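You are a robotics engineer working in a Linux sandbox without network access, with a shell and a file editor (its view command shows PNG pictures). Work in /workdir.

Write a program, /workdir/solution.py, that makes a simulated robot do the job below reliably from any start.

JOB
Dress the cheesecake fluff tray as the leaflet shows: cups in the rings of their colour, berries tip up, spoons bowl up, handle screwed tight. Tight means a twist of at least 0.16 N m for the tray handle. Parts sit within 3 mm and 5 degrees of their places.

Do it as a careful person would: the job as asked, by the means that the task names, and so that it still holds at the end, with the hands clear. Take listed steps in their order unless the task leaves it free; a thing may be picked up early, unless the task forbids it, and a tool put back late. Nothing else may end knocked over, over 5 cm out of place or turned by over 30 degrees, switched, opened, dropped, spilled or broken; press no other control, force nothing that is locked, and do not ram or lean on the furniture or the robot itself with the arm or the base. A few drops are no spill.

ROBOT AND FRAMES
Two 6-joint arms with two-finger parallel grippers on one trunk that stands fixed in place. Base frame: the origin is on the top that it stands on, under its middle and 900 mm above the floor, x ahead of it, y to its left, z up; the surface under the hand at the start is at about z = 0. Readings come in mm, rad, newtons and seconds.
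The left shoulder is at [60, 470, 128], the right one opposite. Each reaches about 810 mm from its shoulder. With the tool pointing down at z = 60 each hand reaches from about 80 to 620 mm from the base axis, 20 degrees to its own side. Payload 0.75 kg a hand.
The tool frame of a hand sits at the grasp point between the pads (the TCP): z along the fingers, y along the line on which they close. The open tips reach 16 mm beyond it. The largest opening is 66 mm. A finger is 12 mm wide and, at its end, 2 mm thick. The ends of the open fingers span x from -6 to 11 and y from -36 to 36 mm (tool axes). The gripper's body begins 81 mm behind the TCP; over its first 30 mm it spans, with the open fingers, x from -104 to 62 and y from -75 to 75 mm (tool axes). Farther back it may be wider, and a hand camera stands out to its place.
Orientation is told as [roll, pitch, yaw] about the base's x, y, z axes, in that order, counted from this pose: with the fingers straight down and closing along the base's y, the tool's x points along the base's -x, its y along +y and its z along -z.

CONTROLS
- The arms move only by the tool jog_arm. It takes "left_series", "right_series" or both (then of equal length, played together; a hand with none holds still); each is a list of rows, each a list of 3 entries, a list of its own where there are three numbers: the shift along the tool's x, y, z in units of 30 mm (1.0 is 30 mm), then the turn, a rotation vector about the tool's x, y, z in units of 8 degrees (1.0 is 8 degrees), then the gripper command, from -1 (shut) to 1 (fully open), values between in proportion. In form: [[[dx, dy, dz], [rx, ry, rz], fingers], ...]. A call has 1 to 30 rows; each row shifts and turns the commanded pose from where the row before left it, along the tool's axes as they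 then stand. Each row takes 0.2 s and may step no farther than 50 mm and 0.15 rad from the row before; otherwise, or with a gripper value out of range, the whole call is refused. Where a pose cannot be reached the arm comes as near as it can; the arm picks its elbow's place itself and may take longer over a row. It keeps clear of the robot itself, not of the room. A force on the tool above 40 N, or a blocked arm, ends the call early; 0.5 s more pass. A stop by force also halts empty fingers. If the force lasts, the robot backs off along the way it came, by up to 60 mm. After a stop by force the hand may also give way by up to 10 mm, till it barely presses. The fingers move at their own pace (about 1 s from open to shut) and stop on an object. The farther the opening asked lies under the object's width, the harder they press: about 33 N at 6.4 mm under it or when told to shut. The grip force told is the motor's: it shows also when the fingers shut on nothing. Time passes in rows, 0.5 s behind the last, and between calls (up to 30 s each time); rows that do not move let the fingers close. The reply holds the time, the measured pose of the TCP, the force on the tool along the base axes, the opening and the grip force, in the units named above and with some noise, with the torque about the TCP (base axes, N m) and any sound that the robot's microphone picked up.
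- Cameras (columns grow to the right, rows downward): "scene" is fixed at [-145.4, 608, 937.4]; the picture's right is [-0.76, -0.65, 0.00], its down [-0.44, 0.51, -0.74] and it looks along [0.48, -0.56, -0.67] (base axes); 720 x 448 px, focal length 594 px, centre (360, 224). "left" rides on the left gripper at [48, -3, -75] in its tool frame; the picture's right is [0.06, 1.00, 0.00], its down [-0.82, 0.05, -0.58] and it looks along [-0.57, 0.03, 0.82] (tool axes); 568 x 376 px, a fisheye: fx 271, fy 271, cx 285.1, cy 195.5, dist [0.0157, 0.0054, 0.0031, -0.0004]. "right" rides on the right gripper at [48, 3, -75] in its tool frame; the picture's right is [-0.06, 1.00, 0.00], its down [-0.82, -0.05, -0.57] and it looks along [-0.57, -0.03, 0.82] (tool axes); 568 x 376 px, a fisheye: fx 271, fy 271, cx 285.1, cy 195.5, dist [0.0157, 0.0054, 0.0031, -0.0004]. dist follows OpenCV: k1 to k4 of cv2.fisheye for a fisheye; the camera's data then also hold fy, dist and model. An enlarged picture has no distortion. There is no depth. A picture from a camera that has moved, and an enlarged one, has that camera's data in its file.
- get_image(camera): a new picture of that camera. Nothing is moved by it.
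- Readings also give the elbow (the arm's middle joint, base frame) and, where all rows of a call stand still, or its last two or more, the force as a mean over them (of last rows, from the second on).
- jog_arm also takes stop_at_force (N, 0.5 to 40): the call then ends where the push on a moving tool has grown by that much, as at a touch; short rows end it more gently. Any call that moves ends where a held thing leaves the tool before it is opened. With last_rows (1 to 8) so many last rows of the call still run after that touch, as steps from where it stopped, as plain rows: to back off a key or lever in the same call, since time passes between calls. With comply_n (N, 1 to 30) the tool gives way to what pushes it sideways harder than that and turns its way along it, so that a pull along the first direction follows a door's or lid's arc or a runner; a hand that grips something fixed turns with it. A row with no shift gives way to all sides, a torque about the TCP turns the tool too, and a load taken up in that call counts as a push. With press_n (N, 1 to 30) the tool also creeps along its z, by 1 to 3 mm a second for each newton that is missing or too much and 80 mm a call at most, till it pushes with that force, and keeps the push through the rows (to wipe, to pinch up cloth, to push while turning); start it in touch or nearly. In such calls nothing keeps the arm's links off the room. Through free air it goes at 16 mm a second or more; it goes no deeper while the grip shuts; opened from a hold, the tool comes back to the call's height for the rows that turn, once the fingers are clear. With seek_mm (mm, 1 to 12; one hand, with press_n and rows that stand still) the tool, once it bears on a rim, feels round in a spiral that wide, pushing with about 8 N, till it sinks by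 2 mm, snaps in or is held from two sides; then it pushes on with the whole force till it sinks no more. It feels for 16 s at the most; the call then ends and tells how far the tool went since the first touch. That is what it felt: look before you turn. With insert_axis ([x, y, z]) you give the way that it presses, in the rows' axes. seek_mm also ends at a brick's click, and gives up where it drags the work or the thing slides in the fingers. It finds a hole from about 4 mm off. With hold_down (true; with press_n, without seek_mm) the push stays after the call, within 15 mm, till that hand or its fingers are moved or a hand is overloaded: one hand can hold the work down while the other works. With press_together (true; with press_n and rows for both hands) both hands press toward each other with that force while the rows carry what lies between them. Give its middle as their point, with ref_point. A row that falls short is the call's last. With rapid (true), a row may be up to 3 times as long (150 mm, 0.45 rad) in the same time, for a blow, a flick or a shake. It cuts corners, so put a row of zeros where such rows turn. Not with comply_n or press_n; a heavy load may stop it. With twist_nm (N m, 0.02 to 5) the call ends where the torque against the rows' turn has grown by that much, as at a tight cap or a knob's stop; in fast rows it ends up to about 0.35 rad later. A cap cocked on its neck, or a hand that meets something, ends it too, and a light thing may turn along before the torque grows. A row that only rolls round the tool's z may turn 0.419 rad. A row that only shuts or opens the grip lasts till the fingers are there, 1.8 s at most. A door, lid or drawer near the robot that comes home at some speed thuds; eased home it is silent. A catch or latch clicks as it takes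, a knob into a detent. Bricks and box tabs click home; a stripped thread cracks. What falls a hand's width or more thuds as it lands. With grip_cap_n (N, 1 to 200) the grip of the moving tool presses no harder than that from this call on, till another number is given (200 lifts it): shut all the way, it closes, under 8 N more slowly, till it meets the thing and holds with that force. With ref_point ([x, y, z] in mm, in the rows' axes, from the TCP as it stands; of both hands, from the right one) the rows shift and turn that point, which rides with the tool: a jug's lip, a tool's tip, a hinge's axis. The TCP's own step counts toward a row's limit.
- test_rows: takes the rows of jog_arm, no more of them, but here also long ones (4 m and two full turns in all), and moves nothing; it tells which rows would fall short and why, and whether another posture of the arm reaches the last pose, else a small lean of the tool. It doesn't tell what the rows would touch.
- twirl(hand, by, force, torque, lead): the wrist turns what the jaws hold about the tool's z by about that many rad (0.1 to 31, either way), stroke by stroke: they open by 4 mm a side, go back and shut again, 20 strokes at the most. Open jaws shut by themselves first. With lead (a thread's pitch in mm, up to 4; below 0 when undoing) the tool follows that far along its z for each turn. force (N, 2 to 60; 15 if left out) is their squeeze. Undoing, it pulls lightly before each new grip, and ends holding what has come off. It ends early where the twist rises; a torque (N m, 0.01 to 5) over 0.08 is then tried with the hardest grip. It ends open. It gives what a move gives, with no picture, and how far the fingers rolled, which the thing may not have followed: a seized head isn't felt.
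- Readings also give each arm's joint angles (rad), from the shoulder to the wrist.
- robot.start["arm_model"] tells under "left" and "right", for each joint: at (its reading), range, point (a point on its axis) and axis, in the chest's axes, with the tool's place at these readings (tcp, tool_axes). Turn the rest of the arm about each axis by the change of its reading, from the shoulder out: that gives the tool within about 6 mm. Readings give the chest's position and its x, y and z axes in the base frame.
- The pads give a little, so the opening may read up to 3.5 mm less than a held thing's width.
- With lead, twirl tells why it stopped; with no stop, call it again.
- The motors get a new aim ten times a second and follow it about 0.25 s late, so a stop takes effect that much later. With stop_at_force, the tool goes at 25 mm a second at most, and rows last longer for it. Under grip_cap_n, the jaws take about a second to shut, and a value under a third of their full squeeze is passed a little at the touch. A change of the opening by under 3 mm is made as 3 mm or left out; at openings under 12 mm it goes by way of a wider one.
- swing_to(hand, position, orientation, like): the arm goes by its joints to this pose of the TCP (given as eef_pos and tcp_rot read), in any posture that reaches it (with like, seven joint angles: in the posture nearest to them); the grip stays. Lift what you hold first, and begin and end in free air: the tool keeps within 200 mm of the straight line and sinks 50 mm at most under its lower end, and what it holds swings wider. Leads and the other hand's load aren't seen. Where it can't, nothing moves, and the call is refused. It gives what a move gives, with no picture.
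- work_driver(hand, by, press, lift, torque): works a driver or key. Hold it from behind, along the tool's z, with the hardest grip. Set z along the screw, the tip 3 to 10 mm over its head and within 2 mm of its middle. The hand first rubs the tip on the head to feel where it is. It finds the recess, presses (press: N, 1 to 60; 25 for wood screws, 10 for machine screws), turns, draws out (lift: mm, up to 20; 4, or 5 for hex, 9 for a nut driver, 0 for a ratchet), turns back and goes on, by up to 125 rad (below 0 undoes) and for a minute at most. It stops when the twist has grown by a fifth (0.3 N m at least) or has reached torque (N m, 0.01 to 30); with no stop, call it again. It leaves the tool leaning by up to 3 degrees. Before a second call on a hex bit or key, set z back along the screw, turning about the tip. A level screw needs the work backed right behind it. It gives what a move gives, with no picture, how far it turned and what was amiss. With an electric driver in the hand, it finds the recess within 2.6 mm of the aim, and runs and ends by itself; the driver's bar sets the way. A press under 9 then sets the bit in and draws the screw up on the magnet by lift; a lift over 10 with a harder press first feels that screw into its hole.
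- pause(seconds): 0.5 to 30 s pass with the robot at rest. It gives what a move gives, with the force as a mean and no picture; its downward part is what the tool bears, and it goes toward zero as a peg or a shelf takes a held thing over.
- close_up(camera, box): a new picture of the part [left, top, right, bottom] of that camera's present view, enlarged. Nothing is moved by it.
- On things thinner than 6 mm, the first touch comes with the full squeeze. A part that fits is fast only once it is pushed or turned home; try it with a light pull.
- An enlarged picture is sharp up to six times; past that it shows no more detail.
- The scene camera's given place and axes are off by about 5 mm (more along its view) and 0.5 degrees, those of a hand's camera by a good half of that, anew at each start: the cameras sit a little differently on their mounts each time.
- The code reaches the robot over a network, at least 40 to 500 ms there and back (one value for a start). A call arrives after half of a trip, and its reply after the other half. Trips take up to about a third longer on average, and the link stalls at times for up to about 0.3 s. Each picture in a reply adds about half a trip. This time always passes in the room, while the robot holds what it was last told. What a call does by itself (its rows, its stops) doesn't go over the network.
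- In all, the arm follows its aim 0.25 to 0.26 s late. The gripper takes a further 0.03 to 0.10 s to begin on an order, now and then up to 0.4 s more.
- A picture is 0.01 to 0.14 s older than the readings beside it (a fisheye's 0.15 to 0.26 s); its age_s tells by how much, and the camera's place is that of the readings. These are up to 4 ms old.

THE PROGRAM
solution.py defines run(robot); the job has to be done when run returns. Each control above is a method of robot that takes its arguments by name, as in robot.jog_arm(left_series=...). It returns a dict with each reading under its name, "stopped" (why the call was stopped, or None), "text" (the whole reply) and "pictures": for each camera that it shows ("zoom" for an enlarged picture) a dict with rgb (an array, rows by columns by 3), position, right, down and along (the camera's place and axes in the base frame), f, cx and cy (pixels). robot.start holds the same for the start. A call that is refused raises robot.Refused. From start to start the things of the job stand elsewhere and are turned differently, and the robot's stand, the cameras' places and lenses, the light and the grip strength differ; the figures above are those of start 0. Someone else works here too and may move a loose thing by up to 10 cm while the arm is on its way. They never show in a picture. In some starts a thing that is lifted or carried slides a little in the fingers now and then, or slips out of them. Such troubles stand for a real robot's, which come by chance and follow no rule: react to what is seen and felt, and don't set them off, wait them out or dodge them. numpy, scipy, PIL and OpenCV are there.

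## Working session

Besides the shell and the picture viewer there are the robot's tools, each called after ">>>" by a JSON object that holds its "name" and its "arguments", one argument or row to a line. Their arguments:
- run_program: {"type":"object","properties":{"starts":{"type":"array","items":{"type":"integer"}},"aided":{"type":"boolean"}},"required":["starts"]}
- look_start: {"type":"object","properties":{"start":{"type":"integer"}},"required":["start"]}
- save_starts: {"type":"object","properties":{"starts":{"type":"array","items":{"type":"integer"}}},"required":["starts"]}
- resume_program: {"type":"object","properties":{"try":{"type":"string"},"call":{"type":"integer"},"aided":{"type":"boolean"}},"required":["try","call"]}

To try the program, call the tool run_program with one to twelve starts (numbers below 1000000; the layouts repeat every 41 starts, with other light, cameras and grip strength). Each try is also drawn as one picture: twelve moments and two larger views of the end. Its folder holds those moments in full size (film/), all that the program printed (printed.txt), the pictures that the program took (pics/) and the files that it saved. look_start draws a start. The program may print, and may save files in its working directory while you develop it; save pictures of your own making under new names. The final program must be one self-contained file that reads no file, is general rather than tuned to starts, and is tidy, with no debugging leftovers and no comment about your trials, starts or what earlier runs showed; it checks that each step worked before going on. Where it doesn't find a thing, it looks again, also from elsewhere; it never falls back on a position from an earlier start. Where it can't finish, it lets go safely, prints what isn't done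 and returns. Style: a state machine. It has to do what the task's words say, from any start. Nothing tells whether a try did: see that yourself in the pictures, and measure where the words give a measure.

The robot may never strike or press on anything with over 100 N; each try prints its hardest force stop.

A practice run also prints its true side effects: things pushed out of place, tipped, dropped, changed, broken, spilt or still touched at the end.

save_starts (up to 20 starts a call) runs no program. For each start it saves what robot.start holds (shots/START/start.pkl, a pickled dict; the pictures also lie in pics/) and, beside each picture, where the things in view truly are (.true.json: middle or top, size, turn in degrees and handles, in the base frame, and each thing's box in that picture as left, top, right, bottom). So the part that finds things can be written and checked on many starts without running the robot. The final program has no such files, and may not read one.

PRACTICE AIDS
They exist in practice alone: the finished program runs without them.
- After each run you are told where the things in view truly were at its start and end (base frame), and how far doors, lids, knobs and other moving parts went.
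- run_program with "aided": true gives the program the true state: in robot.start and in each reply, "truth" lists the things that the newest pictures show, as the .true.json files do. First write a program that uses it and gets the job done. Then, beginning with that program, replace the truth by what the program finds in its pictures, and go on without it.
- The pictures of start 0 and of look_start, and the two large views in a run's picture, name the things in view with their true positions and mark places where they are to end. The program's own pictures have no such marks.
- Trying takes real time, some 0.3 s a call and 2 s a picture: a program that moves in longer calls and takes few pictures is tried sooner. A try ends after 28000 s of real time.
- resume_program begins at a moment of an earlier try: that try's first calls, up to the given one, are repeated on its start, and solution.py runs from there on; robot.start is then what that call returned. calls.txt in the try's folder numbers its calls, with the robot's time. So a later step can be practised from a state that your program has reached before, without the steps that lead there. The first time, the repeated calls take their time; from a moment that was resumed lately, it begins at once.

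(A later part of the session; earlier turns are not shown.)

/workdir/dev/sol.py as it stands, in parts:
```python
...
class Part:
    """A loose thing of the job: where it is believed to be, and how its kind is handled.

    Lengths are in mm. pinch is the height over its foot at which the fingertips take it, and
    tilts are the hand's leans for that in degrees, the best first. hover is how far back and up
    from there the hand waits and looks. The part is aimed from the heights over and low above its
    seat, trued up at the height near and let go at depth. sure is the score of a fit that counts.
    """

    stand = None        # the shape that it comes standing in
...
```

>>> {"name": "run_program", "arguments": {
  "starts": [1,2,3,4],
  "aided": true
}}

```text
start 1: the program ran to its end; ended at 1125 s after 690 calls; force stops 0; side effects: none; picture: runs/022_start1/film.png
truly, at the start (base frame, mm): round serving tray middle [325.0, -10.0, 87.0], turned -90.0 degrees; vanilla fluff cup middle [430.0, 310.0, 98.0], turned -90.0 degrees; strawberry fluff cup middle [335.0, 205.0, 98.0], turned -90.0 degrees; cocoa fluff cup middle [240.0, 310.0, 98.0], turned -90.0 degrees; vanilla fluff cup middle [240.0, 205.0, 98.0], turned -90.0 degrees; strawberry fluff cup middle [335.0, 310.0, 98.0], turned -90.0 degrees; cocoa fluff cup middle [430.0, 205.0, 98.0], turned -90.0 degrees; tasting spoon middle [435.0, -194.0, 116.0], turned -90.0 degrees; tasting spoon middle [435.0, -228.0, 116.0], turned -90.0 degrees; tasting spoon middle [435.0, -262.0, 116.0], turned -90.0 degrees; tasting spoon middle [435.0, -296.0, 116.0], turned -90.0 degrees; tasting spoon middle [435.0, -330.0, 116.0], turned -90.0 degrees; garnish berry middle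 [345.0, -211.0, 81.0], turned -90.0 degrees; garnish berry middle [345.0, -272.0, 81.0], turned -20.0 degrees; garnish berry middle [345.0, -334.0, 81.0], turned 50.0 degrees; garnish berry middle [282.0, -210.0, 81.0], turned 120.0 degrees
truly, at the end (base frame, mm): round serving tray middle [325.0, -9.0, 87.0], turned -90.0 degrees; vanilla fluff cup middle [325.0, 72.0, 107.0], turned -130.0 degrees; strawberry fluff cup middle [255.0, 31.0, 107.0], turned -109.0 degrees; cocoa fluff cup middle [256.0, -50.0, 107.0], turned -110.0 degrees; vanilla fluff cup middle [325.0, -89.0, 107.0], turned -100.0 degrees; strawberry fluff cup middle [394.0, -49.0, 107.0], turned -130.0 degrees; cocoa fluff cup middle [394.0, 30.0, 107.0], turned -100.0 degrees; tasting spoon middle [274.0, -98.0, 134.0], turned -91.0 degrees; tasting spoon middle [378.0, -97.0, 134.0], turned -92.0 degrees; tasting spoon middle [222.0, -7.0, 134.0], turned -91.0 degrees; tasting spoon middle [430.0, -8.0, 134.0], turned -90.0 degrees; tasting spoon middle [273.0, 79.0, 134.0], turned -89.0 degrees; tasting spoon middle [377.0, 82.0, 134.0], turned -90.0 degrees; garnish berry middle [325.0, -90.0, 150.0], turned -132.0 degrees; garnish berry middle [256.0, -47.0, 150.0], turned 83.0 degrees; garnish berry middle [256.0, 34.0, 150.0], turned 49.0 degrees
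[219] The spoon does not sit right: 3.9 mm and 3.8 degrees off.
[263] The spoon does not sit right: 5.3 mm and 8.7 degrees off.
[348] The spoon does not sit right: 2.6 mm and 1.5 degrees off.
[393] The berry does not sit right: 2.3 mm and 0.1 degrees off.
[434] The berry does not sit right: 3.4 mm and 0.1 degrees off.
[478] The berry does not sit right: 2.3 mm and 0.2 degrees off.
[491] In carry: the berry is not in the fingers as it was taken.
[568] The berry does not sit right: 2.1 mm and 0.2 degrees off.
[589] The spoon does not sit right: 0.0 mm and 0.0 degrees off.
[615] The spoon does not sit right: 2.0 mm and 1.2 degrees off.
[615] The spoon does not sit right: 1.2 mm and 0.5 degrees off.
[690] Not done: spoon, spoon, spoon.
[690] wall 1429 cpu 107 {'start': (1, 0), 'jog_arm': (548, 1154), 'get_image': (48, 56), 'close_up': (94, 106)}

start 2: the program ran to its end; ended at 18 s after 13 calls; force stops 0; side effects: none; picture: runs/022_start2/film.png
truly, at the start (base frame, mm): round serving tray middle [325.0, 40.0, 87.0], turned -90.0 degrees; vanilla fluff cup middle [430.0, 360.0, 98.0], turned -90.0 degrees; strawberry fluff cup middle [335.0, 255.0, 98.0], turned -90.0 degrees; cocoa fluff cup middle [240.0, 360.0, 98.0], turned -90.0 degrees; vanilla fluff cup middle [240.0, 255.0, 98.0], turned -90.0 degrees; strawberry fluff cup middle [335.0, 360.0, 98.0], turned -90.0 degrees; cocoa fluff cup middle [430.0, 255.0, 98.0], turned -90.0 degrees; tasting spoon middle [435.0, -144.0, 116.0], turned -90.0 degrees; tasting spoon middle [435.0, -178.0, 116.0], turned -90.0 degrees; tasting spoon middle [435.0, -212.0, 116.0], turned -90.0 degrees; tasting spoon middle [435.0, -246.0, 116.0], turned -90.0 degrees; tasting spoon middle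 [435.0, -280.0, 116.0], turned -90.0 degrees; tasting spoon middle [435.0, -314.0, 116.0], turned -90.0 degrees; garnish berry middle [345.0, -161.0, 81.0], turned -90.0 degrees; garnish berry middle [346.0, -222.0, 81.0], turned -20.0 degrees; garnish berry middle [345.0, -284.0, 81.0], turned 50.0 degrees
truly, at the end (base frame, mm): round serving tray middle [325.0, 40.0, 87.0], turned -90.0 degrees; vanilla fluff cup middle [430.0, 360.0, 98.0], turned -90.0 degrees; strawberry fluff cup middle [335.0, 255.0, 98.0], turned -90.0 degrees; cocoa fluff cup middle [240.0, 360.0, 98.0], turned -90.0 degrees; vanilla fluff cup middle [240.0, 255.0, 98.0], turned -90.0 degrees; strawberry fluff cup middle [335.0, 360.0, 98.0], turned -90.0 degrees; cocoa fluff cup middle [430.0, 255.0, 98.0], turned -90.0 degrees; tasting spoon middle [435.0, -144.0, 116.0], turned -90.0 degrees; tasting spoon middle [435.0, -178.0, 116.0], turned -90.0 degrees; tasting spoon middle [435.0, -212.0, 116.0], turned -90.0 degrees; tasting spoon middle [435.0, -246.0, 116.0], turned -90.0 degrees; tasting spoon middle [435.0, -280.0, 116.0], turned -90.0 degrees; tasting spoon middle [435.0, -314.0, 116.0], turned -90.0 degrees; garnish berry middle [345.0, -161.0, 81.0], turned -90.0 degrees; garnish berry middle [346.0, -222.0, 81.0], turned -20.0 degrees; garnish berry middle [345.0, -284.0, 81.0], turned 50.0 degrees
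[5] In survey: the tray is not to be seen.
[9] In survey: the tray is not to be seen.
[13] In survey: the tray is not to be seen.
[13] Not done: anything.
[13] wall 21 cpu 1 {'start': (1, 0), 'jog_arm': (7, 14), 'get_image': (6, 7)}

start 3: the program ran to its end; ended at 1108 s after 631 calls; force stops 0; side effects: none; picture: runs/022_start3/film.png
truly, at the start (base frame, mm): round serving tray middle [325.0, -10.0, 87.0], turned -90.0 degrees; vanilla fluff cup middle [430.0, 310.0, 98.0], turned -90.0 degrees; strawberry fluff cup middle [335.0, 205.0, 98.0], turned -90.0 degrees; cocoa fluff cup middle [240.0, 310.0, 98.0], turned -90.0 degrees; vanilla fluff cup middle [240.0, 205.0, 98.0], turned -90.0 degrees; strawberry fluff cup middle [335.0, 310.0, 98.0], turned -90.0 degrees; cocoa fluff cup middle [430.0, 205.0, 98.0], turned -90.0 degrees; tasting spoon middle [435.0, -194.0, 116.0], turned -90.0 degrees; tasting spoon middle [435.0, -228.0, 116.0], turned -90.0 degrees; tasting spoon middle [435.0, -262.0, 116.0], turned -90.0 degrees; tasting spoon middle [435.0, -296.0, 116.0], turned -90.0 degrees; tasting spoon middle [435.0, -330.0, 116.0], turned -90.0 degrees; tasting spoon middle [435.0, -364.0, 116.0], turned -90.0 degrees; garnish berry middle [345.0, -211.0, 81.0], turned -90.0 degrees; garnish berry middle [345.0, -272.0, 81.0], turned -20.0 degrees; garnish berry middle [345.0, -334.0, 81.0], turned 50.0 degrees
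truly, at the end (base frame, mm): round serving tray middle [324.0, -11.0, 87.0], turned -90.0 degrees; vanilla fluff cup middle [325.0, 68.0, 107.0], turned -140.0 degrees; strawberry fluff cup middle [255.0, 28.0, 107.0], turned -120.0 degrees; cocoa fluff cup middle [256.0, -51.0, 107.0], turned -120.0 degrees; vanilla fluff cup middle [325.0, -91.0, 107.0], turned -100.0 degrees; strawberry fluff cup middle [394.0, -52.0, 107.0], turned -130.0 degrees; cocoa fluff cup middle [393.0, 30.0, 107.0], turned -110.0 degrees; tasting spoon middle [435.0, -194.0, 116.0], turned -90.0 degrees; tasting spoon middle [435.0, -228.0, 116.0], turned -90.0 degrees; tasting spoon middle [435.0, -262.0, 116.0], turned -90.0 degrees; tasting spoon middle [435.0, -296.0, 116.0], turned -90.0 degrees; tasting spoon middle [430.0, -332.0, 115.0], turned -88.0 degrees; tasting spoon middle [376.0, 78.0, 134.0], turned -90.0 degrees; garnish berry middle [258.0, -50.0, 150.0], turned -59.0 degrees; garnish berry middle [396.0, -51.0, 150.0], turned -30.0 degrees; garnish berry middle [325.0, 70.0, 150.0], turned 39.0 degrees
n to its seat.
[300] In approach: no way to bring the spoon to its seat.
[300] In approach: no way to bring the spoon to its seat.
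[300] In approach: no way to bring the spoon to its seat.
[300] In approach: no way to bring the spoon to its seat.
[300] In approach: no way to bring the spoon to its seat.
[300] In approach: no way to bring the spoon to its seat.
[300] In approach: no way to bring the spoon to its seat.
[300] In approach: no way to bring the spoon to its seat.
[300] In approach: no way to bring the spoon to its seat.
[300] In approach: no way to bring the spoon to its seat.
[300] In approach: no way to bring the spoon to its seat.
[300] In approach: no way to bring the spoon to its seat.
[300] In approach: no way to bring the spoon to its seat.
[300] In approach: no way to bring the spoon to its seat.
[322] The spoon does not sit right: 5.9 mm and 8.7 degrees off.
[350] In approach: no way to bring the spoon to its seat.
[350] In approach: no way to bring the spoon to its seat.
[350] In approach: no way to bring the spoon to its seat.
[350] In approach: no way to bring the spoon to its seat.
[350] In approach: no way to bring the spoon to its seat.
[350] In approach: no way to bring the spoon to its seat.
[350] In approach: no way to bring the spoon to its seat.
[350] In approach: no way to bring the spoon to its seat.
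[350] In approach: no way to bring the spoon to its seat.
[350] In approach: no way to bring the spoon to its seat.
[350] In approach: no way to bring the spoon to its seat.
[350] In approach: no way to bring the spoon to its seat.
[361] In carry: the right arm was stopped in row 16 (right hand): the held thing left the tool; the commanded pose is now the measured one.
[485] In approach: no way to bring the berry to its seat.
[485] In approach: no way to bring the berry to its seat.
[485] In approach: no way to bring the berry to its seat.
[485] In approach: no way to bring the berry to its seat.
[485] In approach: no way to bring the berry to its seat.
[485] In approach: no way to bring the berry to its seat.
[485] In approach: no way to bring the berry to its seat.
[487] The spoon does not sit right: 0.0 mm and 0.0 degrees off.
[487] The berry does not sit right: 2.1 mm and 0.1 degrees off.
[506] The berry does not sit right: 2.2 mm and 0.1 degrees off.
[631] Not done: spoon, spoon, spoon, spoon, spoon, spoon, berry.
[631] wall 1343 cpu 91 {'start': (1, 0), 'jog_arm': (513, 1101), 'get_image': (49, 59), 'close_up': (69, 84)}

start 4: the program ran to its end; ended at 1261 s after 743 calls; force stops 0; side effects: none; picture: runs/022_start4/film.png
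truly, at the start (base frame, mm): round serving tray middle [325.0, -10.0, 87.0], turned -90.0 degrees; vanilla fluff cup middle [430.0, 310.0, 98.0], turned -90.0 degrees; strawberry fluff cup middle [335.0, 205.0, 98.0], turned -90.0 degrees; cocoa fluff cup middle [240.0, 310.0, 98.0], turned -90.0 degrees; vanilla fluff cup middle [240.0, 205.0, 98.0], turned -90.0 degrees; strawberry fluff cup middle [335.0, 310.0, 98.0], turned -90.0 degrees; cocoa fluff cup middle [430.0, 205.0, 98.0], turned -90.0 degrees; tasting spoon middle [435.0, -194.0, 116.0], turned -90.0 degrees; tasting spoon middle [435.0, -228.0, 116.0], turned -90.0 degrees; tasting spoon middle [435.0, -262.0, 116.0], turned -90.0 degrees; tasting spoon middle [435.0, -296.0, 116.0], turned -90.0 degrees; tasting spoon middle [435.0, -330.0, 116.0], turned -90.0 degrees; tasting spoon middle [435.0, -364.0, 116.0], turned -90.0 degrees; garnish berry middle [345.0, -210.0, 81.0], turned -90.0 degrees; garnish berry middle [346.0, -272.0, 81.0], turned -20.0 degrees; garnish berry middle [345.0, -333.0, 81.0], turned 50.0 degrees
truly, at the end (base frame, mm): round serving tray middle [324.0, -11.0, 87.0], turned -90.0 degrees; vanilla fluff cup middle [325.0, 70.0, 107.0], turned -140.0 degrees; strawberry fluff cup middle [255.0, 30.0, 107.0], turned -111.0 degrees; cocoa fluff cup middle [325.0, -91.0, 107.0], turned -110.0 degrees; vanilla fluff cup middle [201.0, 147.0, 91.0], turned -22.0 degrees; strawberry fluff cup middle [394.0, -51.0, 107.0], turned -130.0 degrees; cocoa fluff cup middle [255.0, -51.0, 107.0], turned -120.0 degrees; tasting spoon middle [272.0, -99.0, 134.0], turned -90.0 degrees; tasting spoon middle [226.0, -11.0, 133.0], turned -89.0 degrees; tasting spoon middle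 [376.0, -99.0, 134.0], turned -89.0 degrees; tasting spoon middle [273.0, 81.0, 134.0], turned -90.0 degrees; tasting spoon middle [428.0, -13.0, 134.0], turned -91.0 degrees; tasting spoon middle [377.0, 81.0, 134.0], turned -90.0 degrees; garnish berry middle [347.0, -211.0, 81.0], turned -82.0 degrees; garnish berry middle [260.0, -61.0, 149.0], turned 28.0 degrees; garnish berry middle [252.0, 28.0, 150.0], turned -174.0 degrees
[106] The cup is not where it was.
[196] The spoon does not sit right: 5.8 mm and 8.6 degrees off.
[339] The berry does not sit right: 2.0 mm and 0.1 degrees off.
[416] The berry does not sit right: 2.8 mm and 0.2 degrees off.
[434] The berry does not sit right: 2.4 mm and 0.2 degrees off.
[440] In grip: the right arm was stopped in row 5 (right hand): the held thing left the tool; the commanded pose is now the measured one.
[455] In carry: no clear way for the right hand.
[456] In carry: no clear way for the right hand.
[457] In carry: no clear way for the right hand.
[458] In carry: no clear way for the right hand.
[459] In carry: no clear way for the right hand.
[460] In carry: no clear way for the right hand.
[461] In carry: no clear way for the right hand.
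[462] In carry: no clear way for the right hand.
[472] The spoon does not sit right: 1.0 mm and 1.0 degrees off.
[472] The spoon does not sit right: 0.9 mm and 0.8 degrees off.
[472] The spoon does not sit right: 2.1 mm and 2.5 degrees off.
[472] The berry does not sit right: 2.1 mm and 0.1 degrees off.
[502] The spoon does not sit right: 0.0 mm and 0.0 degrees off.
[502] The berry does not sit right: 2.0 mm and 0.1 degrees off.
[528] The berry does not sit right: 2.2 mm and 0.2 degrees off.
[547] The berry does not sit right: 3.0 mm and 0.2 degrees off.
[565] The berry does not sit right: 2.3 mm and 0.1 degrees off.
[587] The berry does not sit right: 3.3 mm and 0.2 degrees off.
[606] The berry does not sit right: 2.3 mm and 0.2 degrees off.
[624] The berry does not sit right: 2.6 mm and 0.2 degrees off.
[643] The spoon does not sit right: 5.7 mm and 4.6 degrees off.
[643] The berry does not sit right: 4.3 mm and 0.1 degrees off.
[644] In approach: no way to bring the spoon to its seat.
[644] In approach: no way to bring the spoon to its seat.
[644] In approach: no way to bring the spoon to its seat.
[644] In approach: no way to bring the spoon to its seat.
[644] In approach: no way to bring the spoon to its seat.
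[644] In approach: no way to bring the spoon to its seat.
[644] In approach: no way to bring the spoon to its seat.
[743] Not done: cocoa cup, spoon, spoon, spoon, spoon, spoon, berry, berry, berry.
[743] wall 1543 cpu 116 {'start': (1, 0), 'jog_arm': (581, 1224), 'get_image': (45, 56), 'close_up': (117, 138)}
```

```bash
cd /workdir && grep -v "cpu\|^[0-9]* release\|^[0-9]* lower\|^[0-9]* grip\|^[0-9]* carry\|^[0-9]* check" runs/022_start1/notes.txt | cut -c1-330 | sed 's/  */ /g' | awk '{ if ($2=="approach"||$2=="inspect"||$2=="screw"||$2=="search"||$2=="recover") printf "\n%s",$0; else { $1=""; printf " |%s",$0 } }' | sed 's/believed/b/g; s/\.0,/,/g; s/\.0\]/]/g; s/fit /f/g' 
```

```text
 | survey | tray [335.9 -14. 82. ] ['cocoa', 'vanilla', 'strawberry', 'cocoa', 'vanilla', 'strawberry'] cuC(256,307,0) cuS(352,305,0) cuV(448,304,0) cuC(447,198,0) cuS(349,200,0) cuV(254,205,0) be(288,-214,0) be(351,-215,0) be(285,-337,0) be(287,-275,0) be(348,-339,0) be(349,-277,0) ha(222,-357,0) sp(440,-269,-3) sp(438,-372,-1) sp(
55 approach cup [254.9 205.7 63.8] @136 | f1 0.56/1.00 [ 1.2 -4.5 -0.2 -0.2 -0.2 0. ] | b [256.1 201.3 96.9] true ([240, 205, 98], -90, 0) | width 54.5 32.8 tilt 32.68 | f1 0.61/0.99 [-0.4 1.1 0.3 0.1 -0.1 -0. ] | f7 0.82/0.29 [-0.2 0. -0.2 0.1 -0. 0.1] | f1 0.58/0.99 [-0. 0. 0. -0. -0.1 0. ] | f7 0.83/0.28 [-0.2 -0.1 -0.5 0.1 -0. 0.1] | miss [ 0.3 -1.5 0.8 0.2 -0.2 -0.4] [-3.8, 8.7, 3.3] | f7 0.76/0.29 [-0.1 0.1 -0.2 0.1 -0.1 0.1] | f1 0.57/0.91 [ 0.4 -3.6 -0.3 -1.8 -0.7 0. ] | b [334.2 -93.9 106.3] true ([324, -91, 107], -100, 0)
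78 approach cup [352.1 305.9 63.6] @188 | f1 0.63/1.00 [ 1.7 -0.8 -0.9 0.3 -0. -0. ] | b [353.8 305.1 96.1] true ([335, 310, 98], -90, 0) | width 54.8 32.9 tilt 32.44 | f1 0.56/1.00 [-0.1 0.1 1. 0.2 0.1 -0. ] | f8 0.62/0.28 [-0.5 -0.2 -0.6 0.2 0.1 0.3] | f1 0.58/1.00 [ 0.2 -0.2 -0.1 -0.1 -0.1 -0. ] | f8 0.64/0.27 [-0.4 -0.4 -0.2 0.1 0.2 0.2] | miss [ 0.2 -1.2 2.9 0.5 -0.2 -0.3] [-0.6, 2.6, -1.4] | f8 0.60/0.32 [-0.5 -0.1 -0.3 0.2 -0.1 0.2] | f1 0.59/0.91 [ 0.8 -1.4 -0.9 0.5 -0.5 -0. ] | b [404.3 -55.5 106.3] true ([394, -50, 107], -130, 0)
97 approach cup [256.5 307.4 63.9] @225 | f1 0.56/1.00 [ 2. -0.3 -2.9 0.7 0.2 -0. ] | b [258.5 307.1 94.3] true ([240, 310, 98], -90, 0) | width 55.1 32.7 tilt 33.68 | f1 0.58/1.00 [ 0.1 0.1 2.3 0.2 -0.1 0. ] | f8 0.71/0.19 [ 0. 0.3 0.2 -0.2 0.2 -0.2] | f1 0.53/1.00 [-0.1 0.2 0.4 -0.4 -0.2 -0. ] | f8 0.69/0.21 [ 0.2 -0.1 -0.1 -0.3 -0. 0. ] | miss [ 0.5 -1.8 1.1 0.1 -0.2 -0. ] [-0.1, -0.7, 8.8] | f8 0.67/0.26 [-0.2 0. -0.1 0. 0.2 -0.1] | f1 0.58/0.90 [ 0.6 -2.6 -0.9 0.3 -0.2 0. ] | b [265.8 -52.5 106.3] true ([256, -51, 107], -110, 0)
119 approach cup [447.5 198.1 63.9] @265 | f1 0.63/0.99 [-1.2 0.1 1.1 0. -0.6 -0. ] | b [446.4 198.2 98.3] true ([430, 205, 98], -90, 0) | width 54.8 32.7 tilt 33.26 | f1 0.55/0.99 [ 0.3 -0.2 -1.2 0.7 0. 0. ] | f8 0.68/0.19 [ 0.3 -1.2 -0.4 -0.3 0.1 0.1] | f1 0.58/0.99 [-0.1 0.1 0.2 -0. -0.1 -0. ] | f8 0.67/0.23 [-0.2 -0.5 -0.3 -0.4 0.2 -0.1] | miss [ 1. -1.5 0.6 0. -0.5 -0.2] [-0.4, -1.2, 6.9] | f8 0.63/0.23 [-0.4 -0.5 0.3 0. -0.1 -0. ] | f1 0.55/0.90 [ 1.2 -1.2 -0.5 0.5 -0.5 -0. ] | b [406.1 24.5 106.3] true ([394, 29, 107], -100, 0)
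141 approach cup [349.6 200.4 63.6] @304 | f1 0.62/1.00 [ 1.4 -0.6 -0.5 0.2 -0.2 0. ] | b [351. 199.8 96.5] true ([335, 205, 98], -90, 0) | width 55.1 32.8 tilt 32.79 | f1 0.58/1.00 [ 0.1 -0.3 0.8 0.3 -0.1 0. ] | f8 0.75/0.40 [ 0.1 0.2 -0.2 -0.2 -0.3 0.1] | f1 0.62/1.00 [ 0. -0.1 -0. -0. -0.1 0. ] | f8 0.74/0.44 [ 0.1 0.2 -0.3 -0. -0.3 0.1] | miss [ 0.2 -0.9 0.6 0.3 -0.3 0.3] [0, -0.9, 3.6] | f8 0.67/0.57 [-0.2 0.5 0.1 0.2 -0. 0.1] | f1 0.66/0.90 [-0. -1.6 -0.3 -0. -0.3 0. ] | b [267.5 27.5 106.3] true ([255, 30, 107], -109, 0)
156 approach cup [448.4 304.3 64. ] @337 | f1 0.56/1.00 [ 0.1 -1.5 0.3 -0.2 -0.3 -0. ] | b [448.5 302.8 97.6] true ([430, 310, 98], -90, 0) | width 54.8 32.5 tilt 33.09 | f1 0.61/0.99 [ 0.3 -0.3 -0. -0.2 -0.2 -0. ] | f9 0.67/0.52 [-0.4 -0.6 0.3 -0.1 -0. 0. ] | f1 0.60/0.99 [ 0. -0. 0.1 -0.1 -0.1 0. ] | f9 0.67/0.52 [-0.2 0.1 -0. -0. -0. 0.2] | miss [ 0.9 -0.6 0.5 -0.2 -0.1 -0.3] [1.6, -0.4, 8.8] | f9 0.60/0.61 [-0.4 -0.2 -0.2 0.2 -0.2 0.2] | f1 0.53/0.90 [ 0.5 -0.8 0.1 -0.2 -0.3 -0. ] | b [337.7 66. 106.3] true ([324, 70, 107], -130, 0)
172 approach spoon [ 438.9 -372.5 64.1] @370 | f2 0.48/1.00 [-1.2 0.7 0.7 -0.3 0.3 -0. ] | b [ 437.7 -371.8 116.1] true ([435, -364, 116], -90, 2) | width 1.4 33.2 tilt 47.77 | f1 0.68/0.83 [-0.8 0.1 -2.4 0.1 0.6 0. ] | f9 0.43/0.00 [-0.9 -0.2 0.8 0.3 0.3 -0.2] | f1 0.64/0.84 [ 0. 0.1 0.2 0.1 0.1 -0. ] | f9 0.45/0.00 [-1.2 0.3 0.4 -0.5 0. -0. ] | miss [ 0.1 0.4 -0.1 0.7 0.6 0.4] [1.2, 0.1, 6.5] | f9 0.49/0.00 [ 0.6 -1.4 1.3 -0.2 -0. -0.7] | f1 0.55/0.65 [ 1.4 -0. 0.2 -0. -1.8 -0. ] | b [389.9 75. 133.8] true ([377, 78, 134], -90, 2)
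195 approach spoon [ 439.9 -338.1 64. ] @417 | f2 0.52/0.92 [-1. 1.5 -0.2 -0. 0.2 -0. ] | b [ 438.9 -336.5 115. ] true ([435, -330, 116], -90, 2) | width 1.4 32.8 tilt 47.92 | f1 0.73/0.83 [-1.2 0. -2. 0. 0.7 -0. ] | f9 0.49/0.00 [ 0.3 0.4 0.6 -0.5 -0.1 -0.1] | f1 0.74/0.83 [ 0. -0. -0.9 -0. 0.2 -0. ] | f9 0.45/0.00 [ 0.3 0.3 0.6 -0.4 -0.2 0.1] | miss [-0.3 0.9 -1.2 0.5 0.3 0.5] [0.4, 1.8, 2.6] | f9 0.50/0.00 [-0.2 -0.9 0.9 -0.5 -0.3 -0. ] | f1 0.54/0.61 [-0.5 0. -0. -0.1 -3.8 -0. ] | >> The spoon does not sit right: 3.9 mm and 3.8 degrees off. | b [285.9 77.2 133.8] true ([269, 80, 134], -90, 6)
219 approach spoon [285.9 77.2 82.5] @466 | f9 0.52/0.00 [-0. -0.6 1.3 -0. -0.1 -0.4] | b [285.8 76.7 135.1] true ([269, 80, 134], -90, 6) | width 1.4 33.1 tilt 47.65 | f1 0.71/0.82 [-1.4 0.1 -0.1 0. 0.1 -0. ] | f9 0.49/0.00 [ 0.2 0.3 0.7 -0.5 -0. -0. ] | f1 0.72/0.81 [-0. -0. -1.6 -0. -0. -0. ] | f9 0.47/0.00 [ 0.3 0.2 0.3 -0.5 -0.3 0.1] | miss [-0.5 0.3 -0.7 0.9 0.2 0.1] [1.6, 1.9, 6.6] | f9 0.51/0.00 [-0.1 -1. 1. -0.5 -0.4 -0. ] | f1 0.62/0.62 [ 1.4 -0. -0. -0. -1.1 -0. ] | b [285.9 77.2 133.8] true ([273, 78, 134], -90, 3)
238 approach spoon [ 439.8 -304.2 64.1] @496 | f2 0.54/0.91 [-0.5 0.4 0.7 -0. 0.4 -0. ] | b [ 439.3 -303.8 116. ] true ([435, -296, 116], -90, 2) | width 1.6 33.2 tilt 48.15 | f1 0.70/0.85 [-1.3 -0. -1.1 -0. 0.7 -0. ] | f9 0.54/0.00 [ 0.1 -0.8 1.4 -0.1 -0.3 -0.1] | f1 0.69/0.84 [ 0. -0.1 -0.3 -0. 0.1 0. ] | f9 0.60/0.00 [ 0.1 -1.7 1.7 -0.2 -0.4 -0.1] | miss [ 0.9 1.3 -2.1 0.7 0.8 -0.3] [0.6, -1.5, 7.4] | f9 0.54/0.13 [ 0.2 -1.2 1.5 -0.2 -0.5 -0. ] | f1 0.61/0.72 [ 2.5 -0.1 0.1 -0.2 -8.6 -0. ] | >> The spoon does not sit right: 5.3 mm and 8.7 degrees off. | b [439.9 -16.2 133.8] true ([424, -10, 133], -91, 8)
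263 approach spoon [439.9 -16.2 82.5] @540 | f9 0.58/0.10 [-0.4 -2.4 0.6 -0.5 -0.3 -0.3] | b [439.5 -18.6 134.4] true ([424, -10, 133], -91, 8) | width 1.4 33.8 tilt 47.27 | f1 0.68/0.83 [-1.2 0.1 2.2 0.1 0.3 0. ] | f9 0.53/0.00 [-0.1 -1.1 1.8 -0.1 -0.4 -0.1] | f1 0.69/0.83 [-0.1 -0. -0.2 0. 0.1 -0. ] | f9 0.58/0.00 [-0. -1.4 1.7 -0.2 -0.4 -0.1] | miss [ 0. 0.6 0.7 0.4 0.3 -0.6] [1.5, -1, 7.7] | f9 0.54/0.15 [-0. -1. 1.3 -0.3 -0.6 0.1] | f1 0.52/0.72 [-0.1 -0. 0. 0. 1.4 0. ] | b [439.9 -16.2 133.8] true ([430, -11, 134], -90, 2)
283 approach spoon [ 440.8 -270. 64.1] @568 | f2 0.52/0.91 [-0.6 -0.5 1.2 -0. 0.1 0. ] | b [ 440.3 -270.5 116.6] true ([435, -262, 116], -90, 2) | width 1.6 33.0 tilt 48.19 | f1 0.68/0.86 [-1.3 -0. -1. 0. 0.6 0. ] | f9 0.52/0.00 [ 0.2 -0.6 0.1 0.3 0. 0.5] | f1 0.62/0.85 [-0.1 -0. -0.3 0. 0. -0. ] | f9 0.54/0.00 [ 0.3 -0.1 0. 0.3 -0. 0.5] | miss [-0.2 0.1 0.4 0.1 0.5 -0.3] [-0.3, -2.8, 6.3] | f9 0.53/0.19 [ 0.2 -0.5 0.5 0.2 0.3 0.4] | f1 0.55/0.72 [ 0.2 -0. 0. -0. -0.6 0. ] | b [231.9 -11.7 133.8] true ([221, -8, 134], -91, 2)
301 approach spoon [ 441.3 -235.9 64.1] @601 | f2 0.48/0.92 [-0.1 1. 0.2 -0.1 0.1 0. ] | b [ 441.2 -234.9 115.6] true ([435, -228, 116], -90, 2) | width 1.6 32.5 tilt 47.74 | f1 0.77/0.84 [-1.2 0. -1.8 0. 0.7 0. ] | f9 0.59/0.44 [-0. -1.3 0.6 -0.4 -0.2 0.3] | f1 0.75/0.84 [-0. -0. -0.4 -0. 0. 0. ] | f9 0.59/0.48 [ 0.2 -1.6 0.8 -0.4 -0.2 0.2] | miss [ 1. 2.3 -3.1 0.7 0.3 -0.8] [-1.2, -2.2, 6.1] | f9 0.51/0.71 [ 0.4 -1.3 0.8 -0.5 -0.3 0. ] | f1 0.60/0.72 [ 1.1 -0. 0.1 -0. -0.2 0. ] | b [ 386. -105.1 133.8] true ([378, -99, 134], -92, 2)
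325 approach spoon [ 441.4 -201.8 64.1] @644 | f2 0.58/0.92 [ 0.6 1. 0.5 -0.3 0.2 0. ] | b [ 442. -200.8 115.9] true ([435, -194, 116], -90, 2) | width 1.4 32.9 tilt 47.38 | f1 0.73/0.83 [-1.1 0. -1.6 -0. 0.3 -0. ] | f9 0.58/0.56 [ 0.3 0.1 0. -0.1 0.2 -0. ] | f1 0.70/0.81 [-0.1 -0.1 -0.9 -0.1 -0. 0. ] | f9 0.56/0.61 [ 0.1 -0.1 -0. -0.2 0.3 -0. ] | miss [ 0.5 0.6 -3. 0.6 0.2 0.1] [-0.3, -1.8, 5.8] | f9 0.51/0.78 [-0. -0.3 -0. -0.5 0.3 -0.1] | f1 0.64/0.72 [ 1.3 -0. 0. 0. 1.5 0. ] | >> The spoon does not sit right: 2.6 mm and 1.5 degrees off. | b [ 282. -102.9 133.8] true ([276, -100, 134], -91, 2)
348 approach spoon [ 282. -102.9 82.5] @683 | f9 0.54/0.70 [ 0.1 -0.5 0.4 -0.8 0.4 -0.2] | b [ 282.1 -103.4 134.2] true ([276, -100, 134], -91, 2) | width 1.4 33.0 tilt 47.77 | f1 0.70/0.85 [-1.2 -0. 0.3 -0. 0.4 -0. ] | f9 0.60/0.56 [ 0.2 -0.2 -0.1 -0.1 0.2 -0. ] | f1 0.72/0.85 [ 0. -0.2 -0. -0.1 0. -0. ] | f9 0.55/0.59 [ 0.2 -0.2 -0.1 -0.2 0.2 -0. ] | miss [ 0.2 1.1 0.6 0.3 -0.1 -0.7] [-0.9, -2.1, 6.6] | f9 0.52/0.78 [ 0.1 -0.3 -0.1 -0.6 0.3 -0.2] | f1 0.62/0.71 [ 0.8 -0. 0.1 0. 0.3 0. ] | b [ 282. -102.9 133.8] true ([274, -101, 134], -91, 1)
371 approach berry [ 285.5 -337.6 64. ] @718 | f1 0.83/1.00 [ 0.2 -0.7 -0.1 -0.1 -0. 0. ] | b [ 285.7 -338.3 80.1] true None | width 26.2 5.2 tilt 38.11 | f1 0.90/0.90 [-0.4 0.8 -1.8 -0. 0. 0. ] | f10 0.49/0.00 [ 0.7 -0.9 1.3 0.7 0.3 0.5] | f1 0.90/0.88 [-0.1 0.2 -0. -0. 0. 0. ] | f10 0.48/0.00 [ 0.4 -1.1 0.9 0.6 0.4 0.5] | miss [ 0.9 -1. -1.5 -0.6 0.2 -0.9] [0.2, 0.7, 3.4] | f10 0.53/0.00 [ 0.4 -1. 2.6 0.7 0.2 0.6] | f1 0.87/0.70 [-1. -2.1 -0.1 0. 0.1 -0. ] | >> The berry does not sit right: 2.3 mm and 0.1 degrees off. | b [405.1 22.5 149.6] true None
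393 approach berry [405.1 22.5 133.5] @755 | f10 0.54/0.00 [ 0.6 -0.7 0.7 0.4 0.2 0.6] | f1 0.88/0.70 [-0.1 -0.4 0. -0. 0.1 0. ] | b [405.6 21.4 150.3] true None | width 27.5 3.9 tilt 37.53 | f1 0.90/0.89 [-0.2 0.5 0. -0. -0. -0. ] | f10 0.47/0.00 [ 0.6 -0.9 1.1 0.7 0.3 0.5] | f1 0.90/0.89 [-0.1 0.2 -0. -0. -0. -0. ] | f10 0.50/0.00 [ 0.5 -1.1 1.1 0.5 0.4 0.5] | miss [-0.5 0.3 0.7 -0.3 0.1 -0.2] [1.1, 1.1, 0] | f10 0.56/0.00 [ 0.5 -1.2 1.2 0.6 0.3 0.5] | f1 0.87/0.70 [-0.6 0.2 0.1 -0. 0.2 -0. ] | b [406.1 24.5 149.7] true None
417 approach berry [ 287.2 -275.6 64. ] @791 | f1 0.94/1.00 [ 0.2 0.7 -0. -0. 0. -0. ] | b [ 287.5 -274.8 80.1] true None | width 24.6 4.8 tilt 37.79 | f1 0.88/0.74 [-0.9 0.1 0.3 0. 0. -0. ] | f10 0.43/0.00 [ 0.1 -1. 2.2 -0.2 -0.4 -0.5] | f1 0.90/0.74 [-0.1 0.1 0. 0. 0. -0. ] | f10 0.47/0.00 [-0. 0.4 0.9 -0.9 -0.3 -0.2] | miss [ 0.3 0.5 0.3 -0.5 -0.1 -0.1] [1.9, 1.6, 4.9] | f10 0.54/0.00 [-0. 0.7 1.6 -0.6 -0.5 -0.3] | f1 0.97/0.70 [ 1.6 3. 0.3 -0.1 0. 0. ] | >> The berry does not sit right: 3.4 mm and 0.1 degrees off. | b [339.2 69. 149.8] true None
434 approach berry [339.2 69. 133.7] @829 | f10 0.47/0.00 [ 0.2 1.3 0.6 -0.5 -0.1 -0. ] | f1 0.93/0.70 [-0.4 -0. 0. -0. -0. -0. ] | b [339. 70.3 150.4] true None | width 25.7 4.8 tilt 37.71 | f1 0.89/0.85 [-1.1 0. -1.1 -0. -0. -0. ] | f10 0.43/0.00 [ 0.7 -1.3 2. 0.3 -0.1 0.3] | f1 0.91/0.85 [-0.3 0. 0.1 -0. -0. 0. ] | f10 0.41/0.00 [ 0.7 -0.4 1.5 0.2 0.3 0.2] | miss [-0.5 0.3 -1.8 -0.4 -0.1 -0.5] [2.1, 2.8, 5] | f10 0.52/0.00 [-0.1 0.8 1.3 -0.7 -0.5 -0.3] | f1 0.94/0.70 [ 1.1 -1.7 -0.1 0. 0. 0. ] | b [337.7 66. 149.7] true None
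453 approach berry [ 348.1 -339.3 63.9] @865 | f1 0.88/1.00 [-0.4 -0.6 -0.3 0. 0.1 -0. ] | b [ 347.7 -339.9 79.8] true ([345, -333, 81], 50, 0) | width 25.1 4.9 tilt 37.61 | f1 0.84/0.84 [-0.2 0.3 -1.6 0. 0. 0. ] | f10 0.54/0.08 [ 0. 0.6 0.5 -0.5 -0.2 0.2] | f1 0.59/0.44 [ 0.1 -0.1 -0.5 -0. -0. 0. ] | f10 0.62/0.04 [-0.1 0.7 0.6 -0.7 0. 0.2] | miss [ 0.3 -0.7 -1.7 -0.9 -0.3 -0.1] [-2.5, -7.7, -2] | f10 0.51/0.10 [-0. 0.3 1. -0.5 -0. 0.2] | f1 0.92/0.70 [-1.6 -1.8 -0.2 0.1 0.2 0. ] | >> The berry does not sit right: 2.3 mm and 0.2 degrees off. | b [266. 25.8 149.5] true ([256, 31, 150], 60, 0)
478 approach berry [266. 25.8 133.4] @908 | f10 0.45/0.06 [-0.1 0.6 0.3 -0.3 0. 0.1] | f1 0.89/0.70 [0.1 0.1 0. 0. 0.1 0. ] | b [266. 26.6 149.9] true ([256, 31, 150], 60, 0) | width 24.3 5.5 tilt 37.46 | f1 0.82/0.75 [-0.3 0.4 0.2 0. 0. -0. ] | f10 0.54/0.10 [ 0.1 0.8 0.6 -0.5 -0.1 0.1] | f1 0.52/0.36 [-0. 0. -0.6 -0. -0. 0. ] | f1 0.53/0.35 [-0.2 0.3 -0.7 -0. -0. 0. ] | >> In carry: the berry is not in the fingers as it was taken.
491 recover  | f1 0.84/0.75 [-0.2 0.2 -0.2 0. -0. 0. ] | f10 0.56/0.09 [-0.1 0.7 0.6 -0.5 -0.1 0.1] | f1 0.68/0.38 [ 0.1 -0.1 -0.5 -0. -0. 0. ] | f10 0.62/0.05 [-0. 0.9 0.8 -0.7 0. 0.1] | miss [ 1.2 0.6 2.2 -0.2 -0.1 0. ] [0.5, 3.8, 1.6] | f10 0.50/0.10 [-0.1 0.4 0.9 -0.4 -0.1 0.1] | f1 0.89/0.70 [-1. 0.1 -0. 0.1 0.1 -0. ] | b [267.5 27.5 149.6] true ([256, 33, 150], 49, 0)
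508 approach berry [ 288.9 -214.4 64. ] @953 | f1 0.91/1.00 [ 0.6 0.2 0.2 0. -0. -0. ] | b [ 289.5 -214.2 80.4] true None | width 26.7 5.4 tilt 37.93 | f1 0.84/0.85 [-0.7 0.3 -1.6 0. 0. 0. ] | f10 0.54/0.10 [ 0. 0.3 0.7 -0.1 -0.1 -0.2] | f1 0.71/0.38 [-0.3 0.1 0. 0. 0. 0. ] | f10 0.56/0.07 [ 0. -0.4 0.5 -0.1 0.2 -0.2] | miss [-0.1 -0.5 -0.1 -0.2 -0.1 -0.5] [2.4, 0, 3.1] | f10 0.61/0.09 [-0. 0.1 0.9 -0.1 -0.1 -0.2] | f1 0.90/0.70 [ 0.4 -1.9 -0.1 0.1 0. -0. ] | b [404.3 -55.5 149.7] true None
530 approach berry [ 349.2 -277.8 64. ] @999 | f1 0.91/1.00 [-0.1 0.5 -0.2 0.1 -0.1 0. ] | b [ 349.1 -277.3 79.9] true ([346, -272, 81], -20, 0) | width 25.9 6.3 tilt 37.85 | f1 0.80/0.85 [-1. -0.3 -1. 0. 0. -0. ] | f10 0.52/0.09 [ 0.2 -0.2 0.2 0. -0.5 0.4] | f1 0.73/0.45 [-0.2 -0. -0.4 0. 0. 0. ] | f10 0.53/0.09 [-0.1 -0.1 0.1 0. -0.3 0.1] | miss [ 0.2 -0.7 0.7 -0.4 -0.2 0.2] [0.6, 0.8, 3] | f10 0.47/0.10 [-0. -0.4 0.4 0.1 -0.6 0.2] | f1 0.94/0.70 [ 0.8 -0. -0. 0. 0.1 -0. ] | b [265.8 -52.5 149.6] true ([256, -48, 150], 83, 0)
547 approach berry [ 351.1 -215.3 64. ] @1041 | f1 0.88/1.00 [-0.7 0.4 -0.1 -0. 0. -0. ] | b [ 350.4 -214.9 80. ] true ([345, -211, 81], -90, 0) | width 25.4 4.8 tilt 37.8 | f1 0.77/0.77 [-0. 0.5 -1.4 -0. 0. -0. ] | f10 0.53/0.09 [ 1. 0.3 -0. 0.5 0.4 0.3] | f1 0.72/0.31 [-0. 0.3 -0.9 -0. -0. 0. ] | f10 0.62/0.06 [ 0.5 -0.5 -0.2 0.7 0.7 0.1] | miss [ 0.2 0.8 0.5 -0.3 0.3 -0.5] [0.8, 1.4, 3.5] | f10 0.56/0.09 [ 0.1 -0.5 0.1 0.8 0.2 0.4] | f1 0.92/0.70 [-1.5 1.4 -0.1 -0.2 0. -0. ] | >> The berry does not sit right: 2.1 mm and 0.2 degrees off. | b [332.7 -92.5 149.6] true ([325, -90, 150], -121, 0)
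568 approach berry [332.7 -92.6 133.4] @1087 | f10 0.55/0.13 [-0.2 -0.7 -0.1 0.8 -0.2 0.4] | f1 0.93/0.70 [ 1.4 0. 0.1 -0. 0. 0. ] | b [333.9 -93.3 149.6] true ([325, -90, 150], -121, 0) | width 25.7 4.2 tilt 37.51 | f1 0.77/0.80 [-0. 0.5 -0.8 -0. 0. -0. ] | f10 0.51/0.09 [ 0.9 -0.4 0.1 0.4 0.4 0.5] | f1 0.69/0.32 [-0.1 0.3 -1. -0. -0. 0. ] | f10 0.61/0.07 [ 0.5 -0.5 -0.3 0.6 0.7 0.1] | miss [ 0. -0.2 0.4 -0.3 0.1 -0.1] [-0.4, 1, 2.8] | f10 0.56/0.09 [ 0.5 -0.7 -0.1 0.8 0.2 0.4] | f1 0.94/0.70 [-0.3 -0.2 -0. -0.1 0. -0. ] | b [334.2 -93.9 149.6] true ([325, -92, 150], -132, 0)
587 inspect  | f20 0.59/0.82 [-0.5 -0.5 -0.5 0.7 -0.1 0.1] | f1 0.37/0.75 [-0.3 -0.1 -0.1 0. -0.8 -0. ] | f1 0.50/0.78 [-1.7 0. -0. 0. 0.3 0. ] | f1 0.38/0.79 [ 1.8 0.3 0.1 -0.1 -0.5 -0. ] | f1 0.23/0.54 [ 1.2 -0.1 0. 0.3 10.8 0. ] | >> The spoon does not sit right: 0.0 mm and 0.0 degrees off. | f1 0.37/0.80 [ 1. 1.3 0. -0.5 -0.4 -0. ] | f1 0.50/0.53 [ 0.3 -0.3 -0.1 0.1 0.4 -0. ] | f1 0.87/0.70 [-0.1 -0.6 -0. 0. -0. 0. ] | f1 0.93/0.41 [ 0.5 -1. -0.1 0. -0. 0. ] | f1 0.96/0.73 [ 0. 1.3 0.1 -0. -0. 0. ] | f1 0.85/1.00 [ 0.2 0.2 0. -0.1 -0. 0. ] | f1 0.81/1.00 [ 0.1 -0.6 0. 0. -0.1 0. ] | f1 0.89/0.75 [-0.3 -0.4 0. 0. -0. 0. ]
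589 search [ 282. -102.9 82.5]  | b [ 282. -102.9 133.8] true ([274, -101, 134], -91, 1)
595 approach handle [ 222.8 -357.2 64. ] @1145 | f1 0.76/1.00 [ 0.7 0.1 -0.3 -0. 0. 0. ] | b [ 223.5 -357.1 134.7] true None | width 28.1 32.9 tilt 25.74 | f1 0.70/0.94 [-0.8 0.6 -0. -0.6 -0.3 0. ] | f20 0.55/0.24 [ 0.2 0.2 -0.4 0.2 -0.1 0. ] | f1 0.70/0.94 [-0. -0.1 0.1 0.1 -0. -0. ] | f20 0.54/0.23 [ 0.2 0. 0.6 0.3 -0.2 0. ] | miss [-0.2 -1.1 -1. -0.7 -0. 0.1] [5.6, 8.9, 1.7] | f20 0.53/0.21 [0.5 0.9 0.3 0.2 0. 0.2] | f1 0.70/1.00 [ 0.1 0.4 -0.9 -0. 0. -0. ] | b [335.9 -14. 162. ] true None
613 inspect  | f20 0.59/0.74 [-0.1 0.7 -0.8 0.7 -0.1 0.2] | f1 0.31/0.72 [-0.9 0.1 0. -0. -1.2 -0. ] | >> The spoon does not sit right: 2.0 mm and 1.2 degrees off. | f1 0.43/0.79 [-1.2 0. -0. -0. -0.5 -0. ] | f1 0.38/0.79 [ 1.7 0.2 0.1 -0.1 -0.4 -0. ] | f1 0.33/0.80 [ 1. 1.2 0.1 -0.5 -0.2 -0. ] | >> The spoon does not sit right: 1.2 mm and 0.5 degrees off. | f1 0.55/0.52 [ 0.3 0.1 0.1 -0.1 -0.3 -0. ] | f1 0.90/0.70 [-0.2 -0.7 -0. 0. -0. 0. ] | f1 0.95/0.50 [ 0.6 -0.7 -0. -0. -0. 0. ] | f1 0.96/0.73 [ 0. 1.2 0.1 -0. -0. 0. ] | f1 0.86/1.00 [ 0.2 0.4 0. -0.1 0. 0. ] | f1 0.78/1.00 [-0.1 -0.6 -0. 0. -0.2 -0. ] | f1 0.88/0.73 [-0.4 -0.6 -0. 0. -0. -0. ]
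615 search [389.9 75. 82.5]  | b [389.9 75. 133.8] true ([377, 82, 134], -90, 0)
615 search [ 386. -105.1 82.5]  | b [ 386. -105.1 133.8] true ([379, -98, 134], -91, 2)
621 screw @1213 | f20 0.54/0.21 [0.1 1.1 0.3 0.2 0. 0.1]
687 inspect  | f20 0.59/0.77 [-0. 0.9 -1. 0.7 -0.1 0.1] | f1 0.43/0.74 [-0.4 -0. -0. -0. -1. -0. ] | f1 0.36/0.79 [ 1.6 0.2 0.1 -0.1 -0.4 -0. ] | f1 0.51/0.48 [ 0.2 0.1 0. -0.1 -0.5 -0. ] | f1 0.88/0.70 [ 0.2 -0.5 -0. -0. -0. 0. ] | f1 0.93/0.49 [ 0.6 -0.8 -0. -0. 0. 0. ] | f1 0.97/0.73 [ 0.3 1.3 0.1 -0. -0. 0. ] | f1 0.86/1.00 [ 0.3 0.5 0. -0.1 0. -0. ] | f1 0.80/1.00 [-0.1 -0.7 -0. 0. -0.1 -0. ] | f1 0.89/0.73 [-0.2 -0.6 -0. 0. -0. -0. ] | finish @1425 | >> Not done: spoon, spoon, spoon.
```

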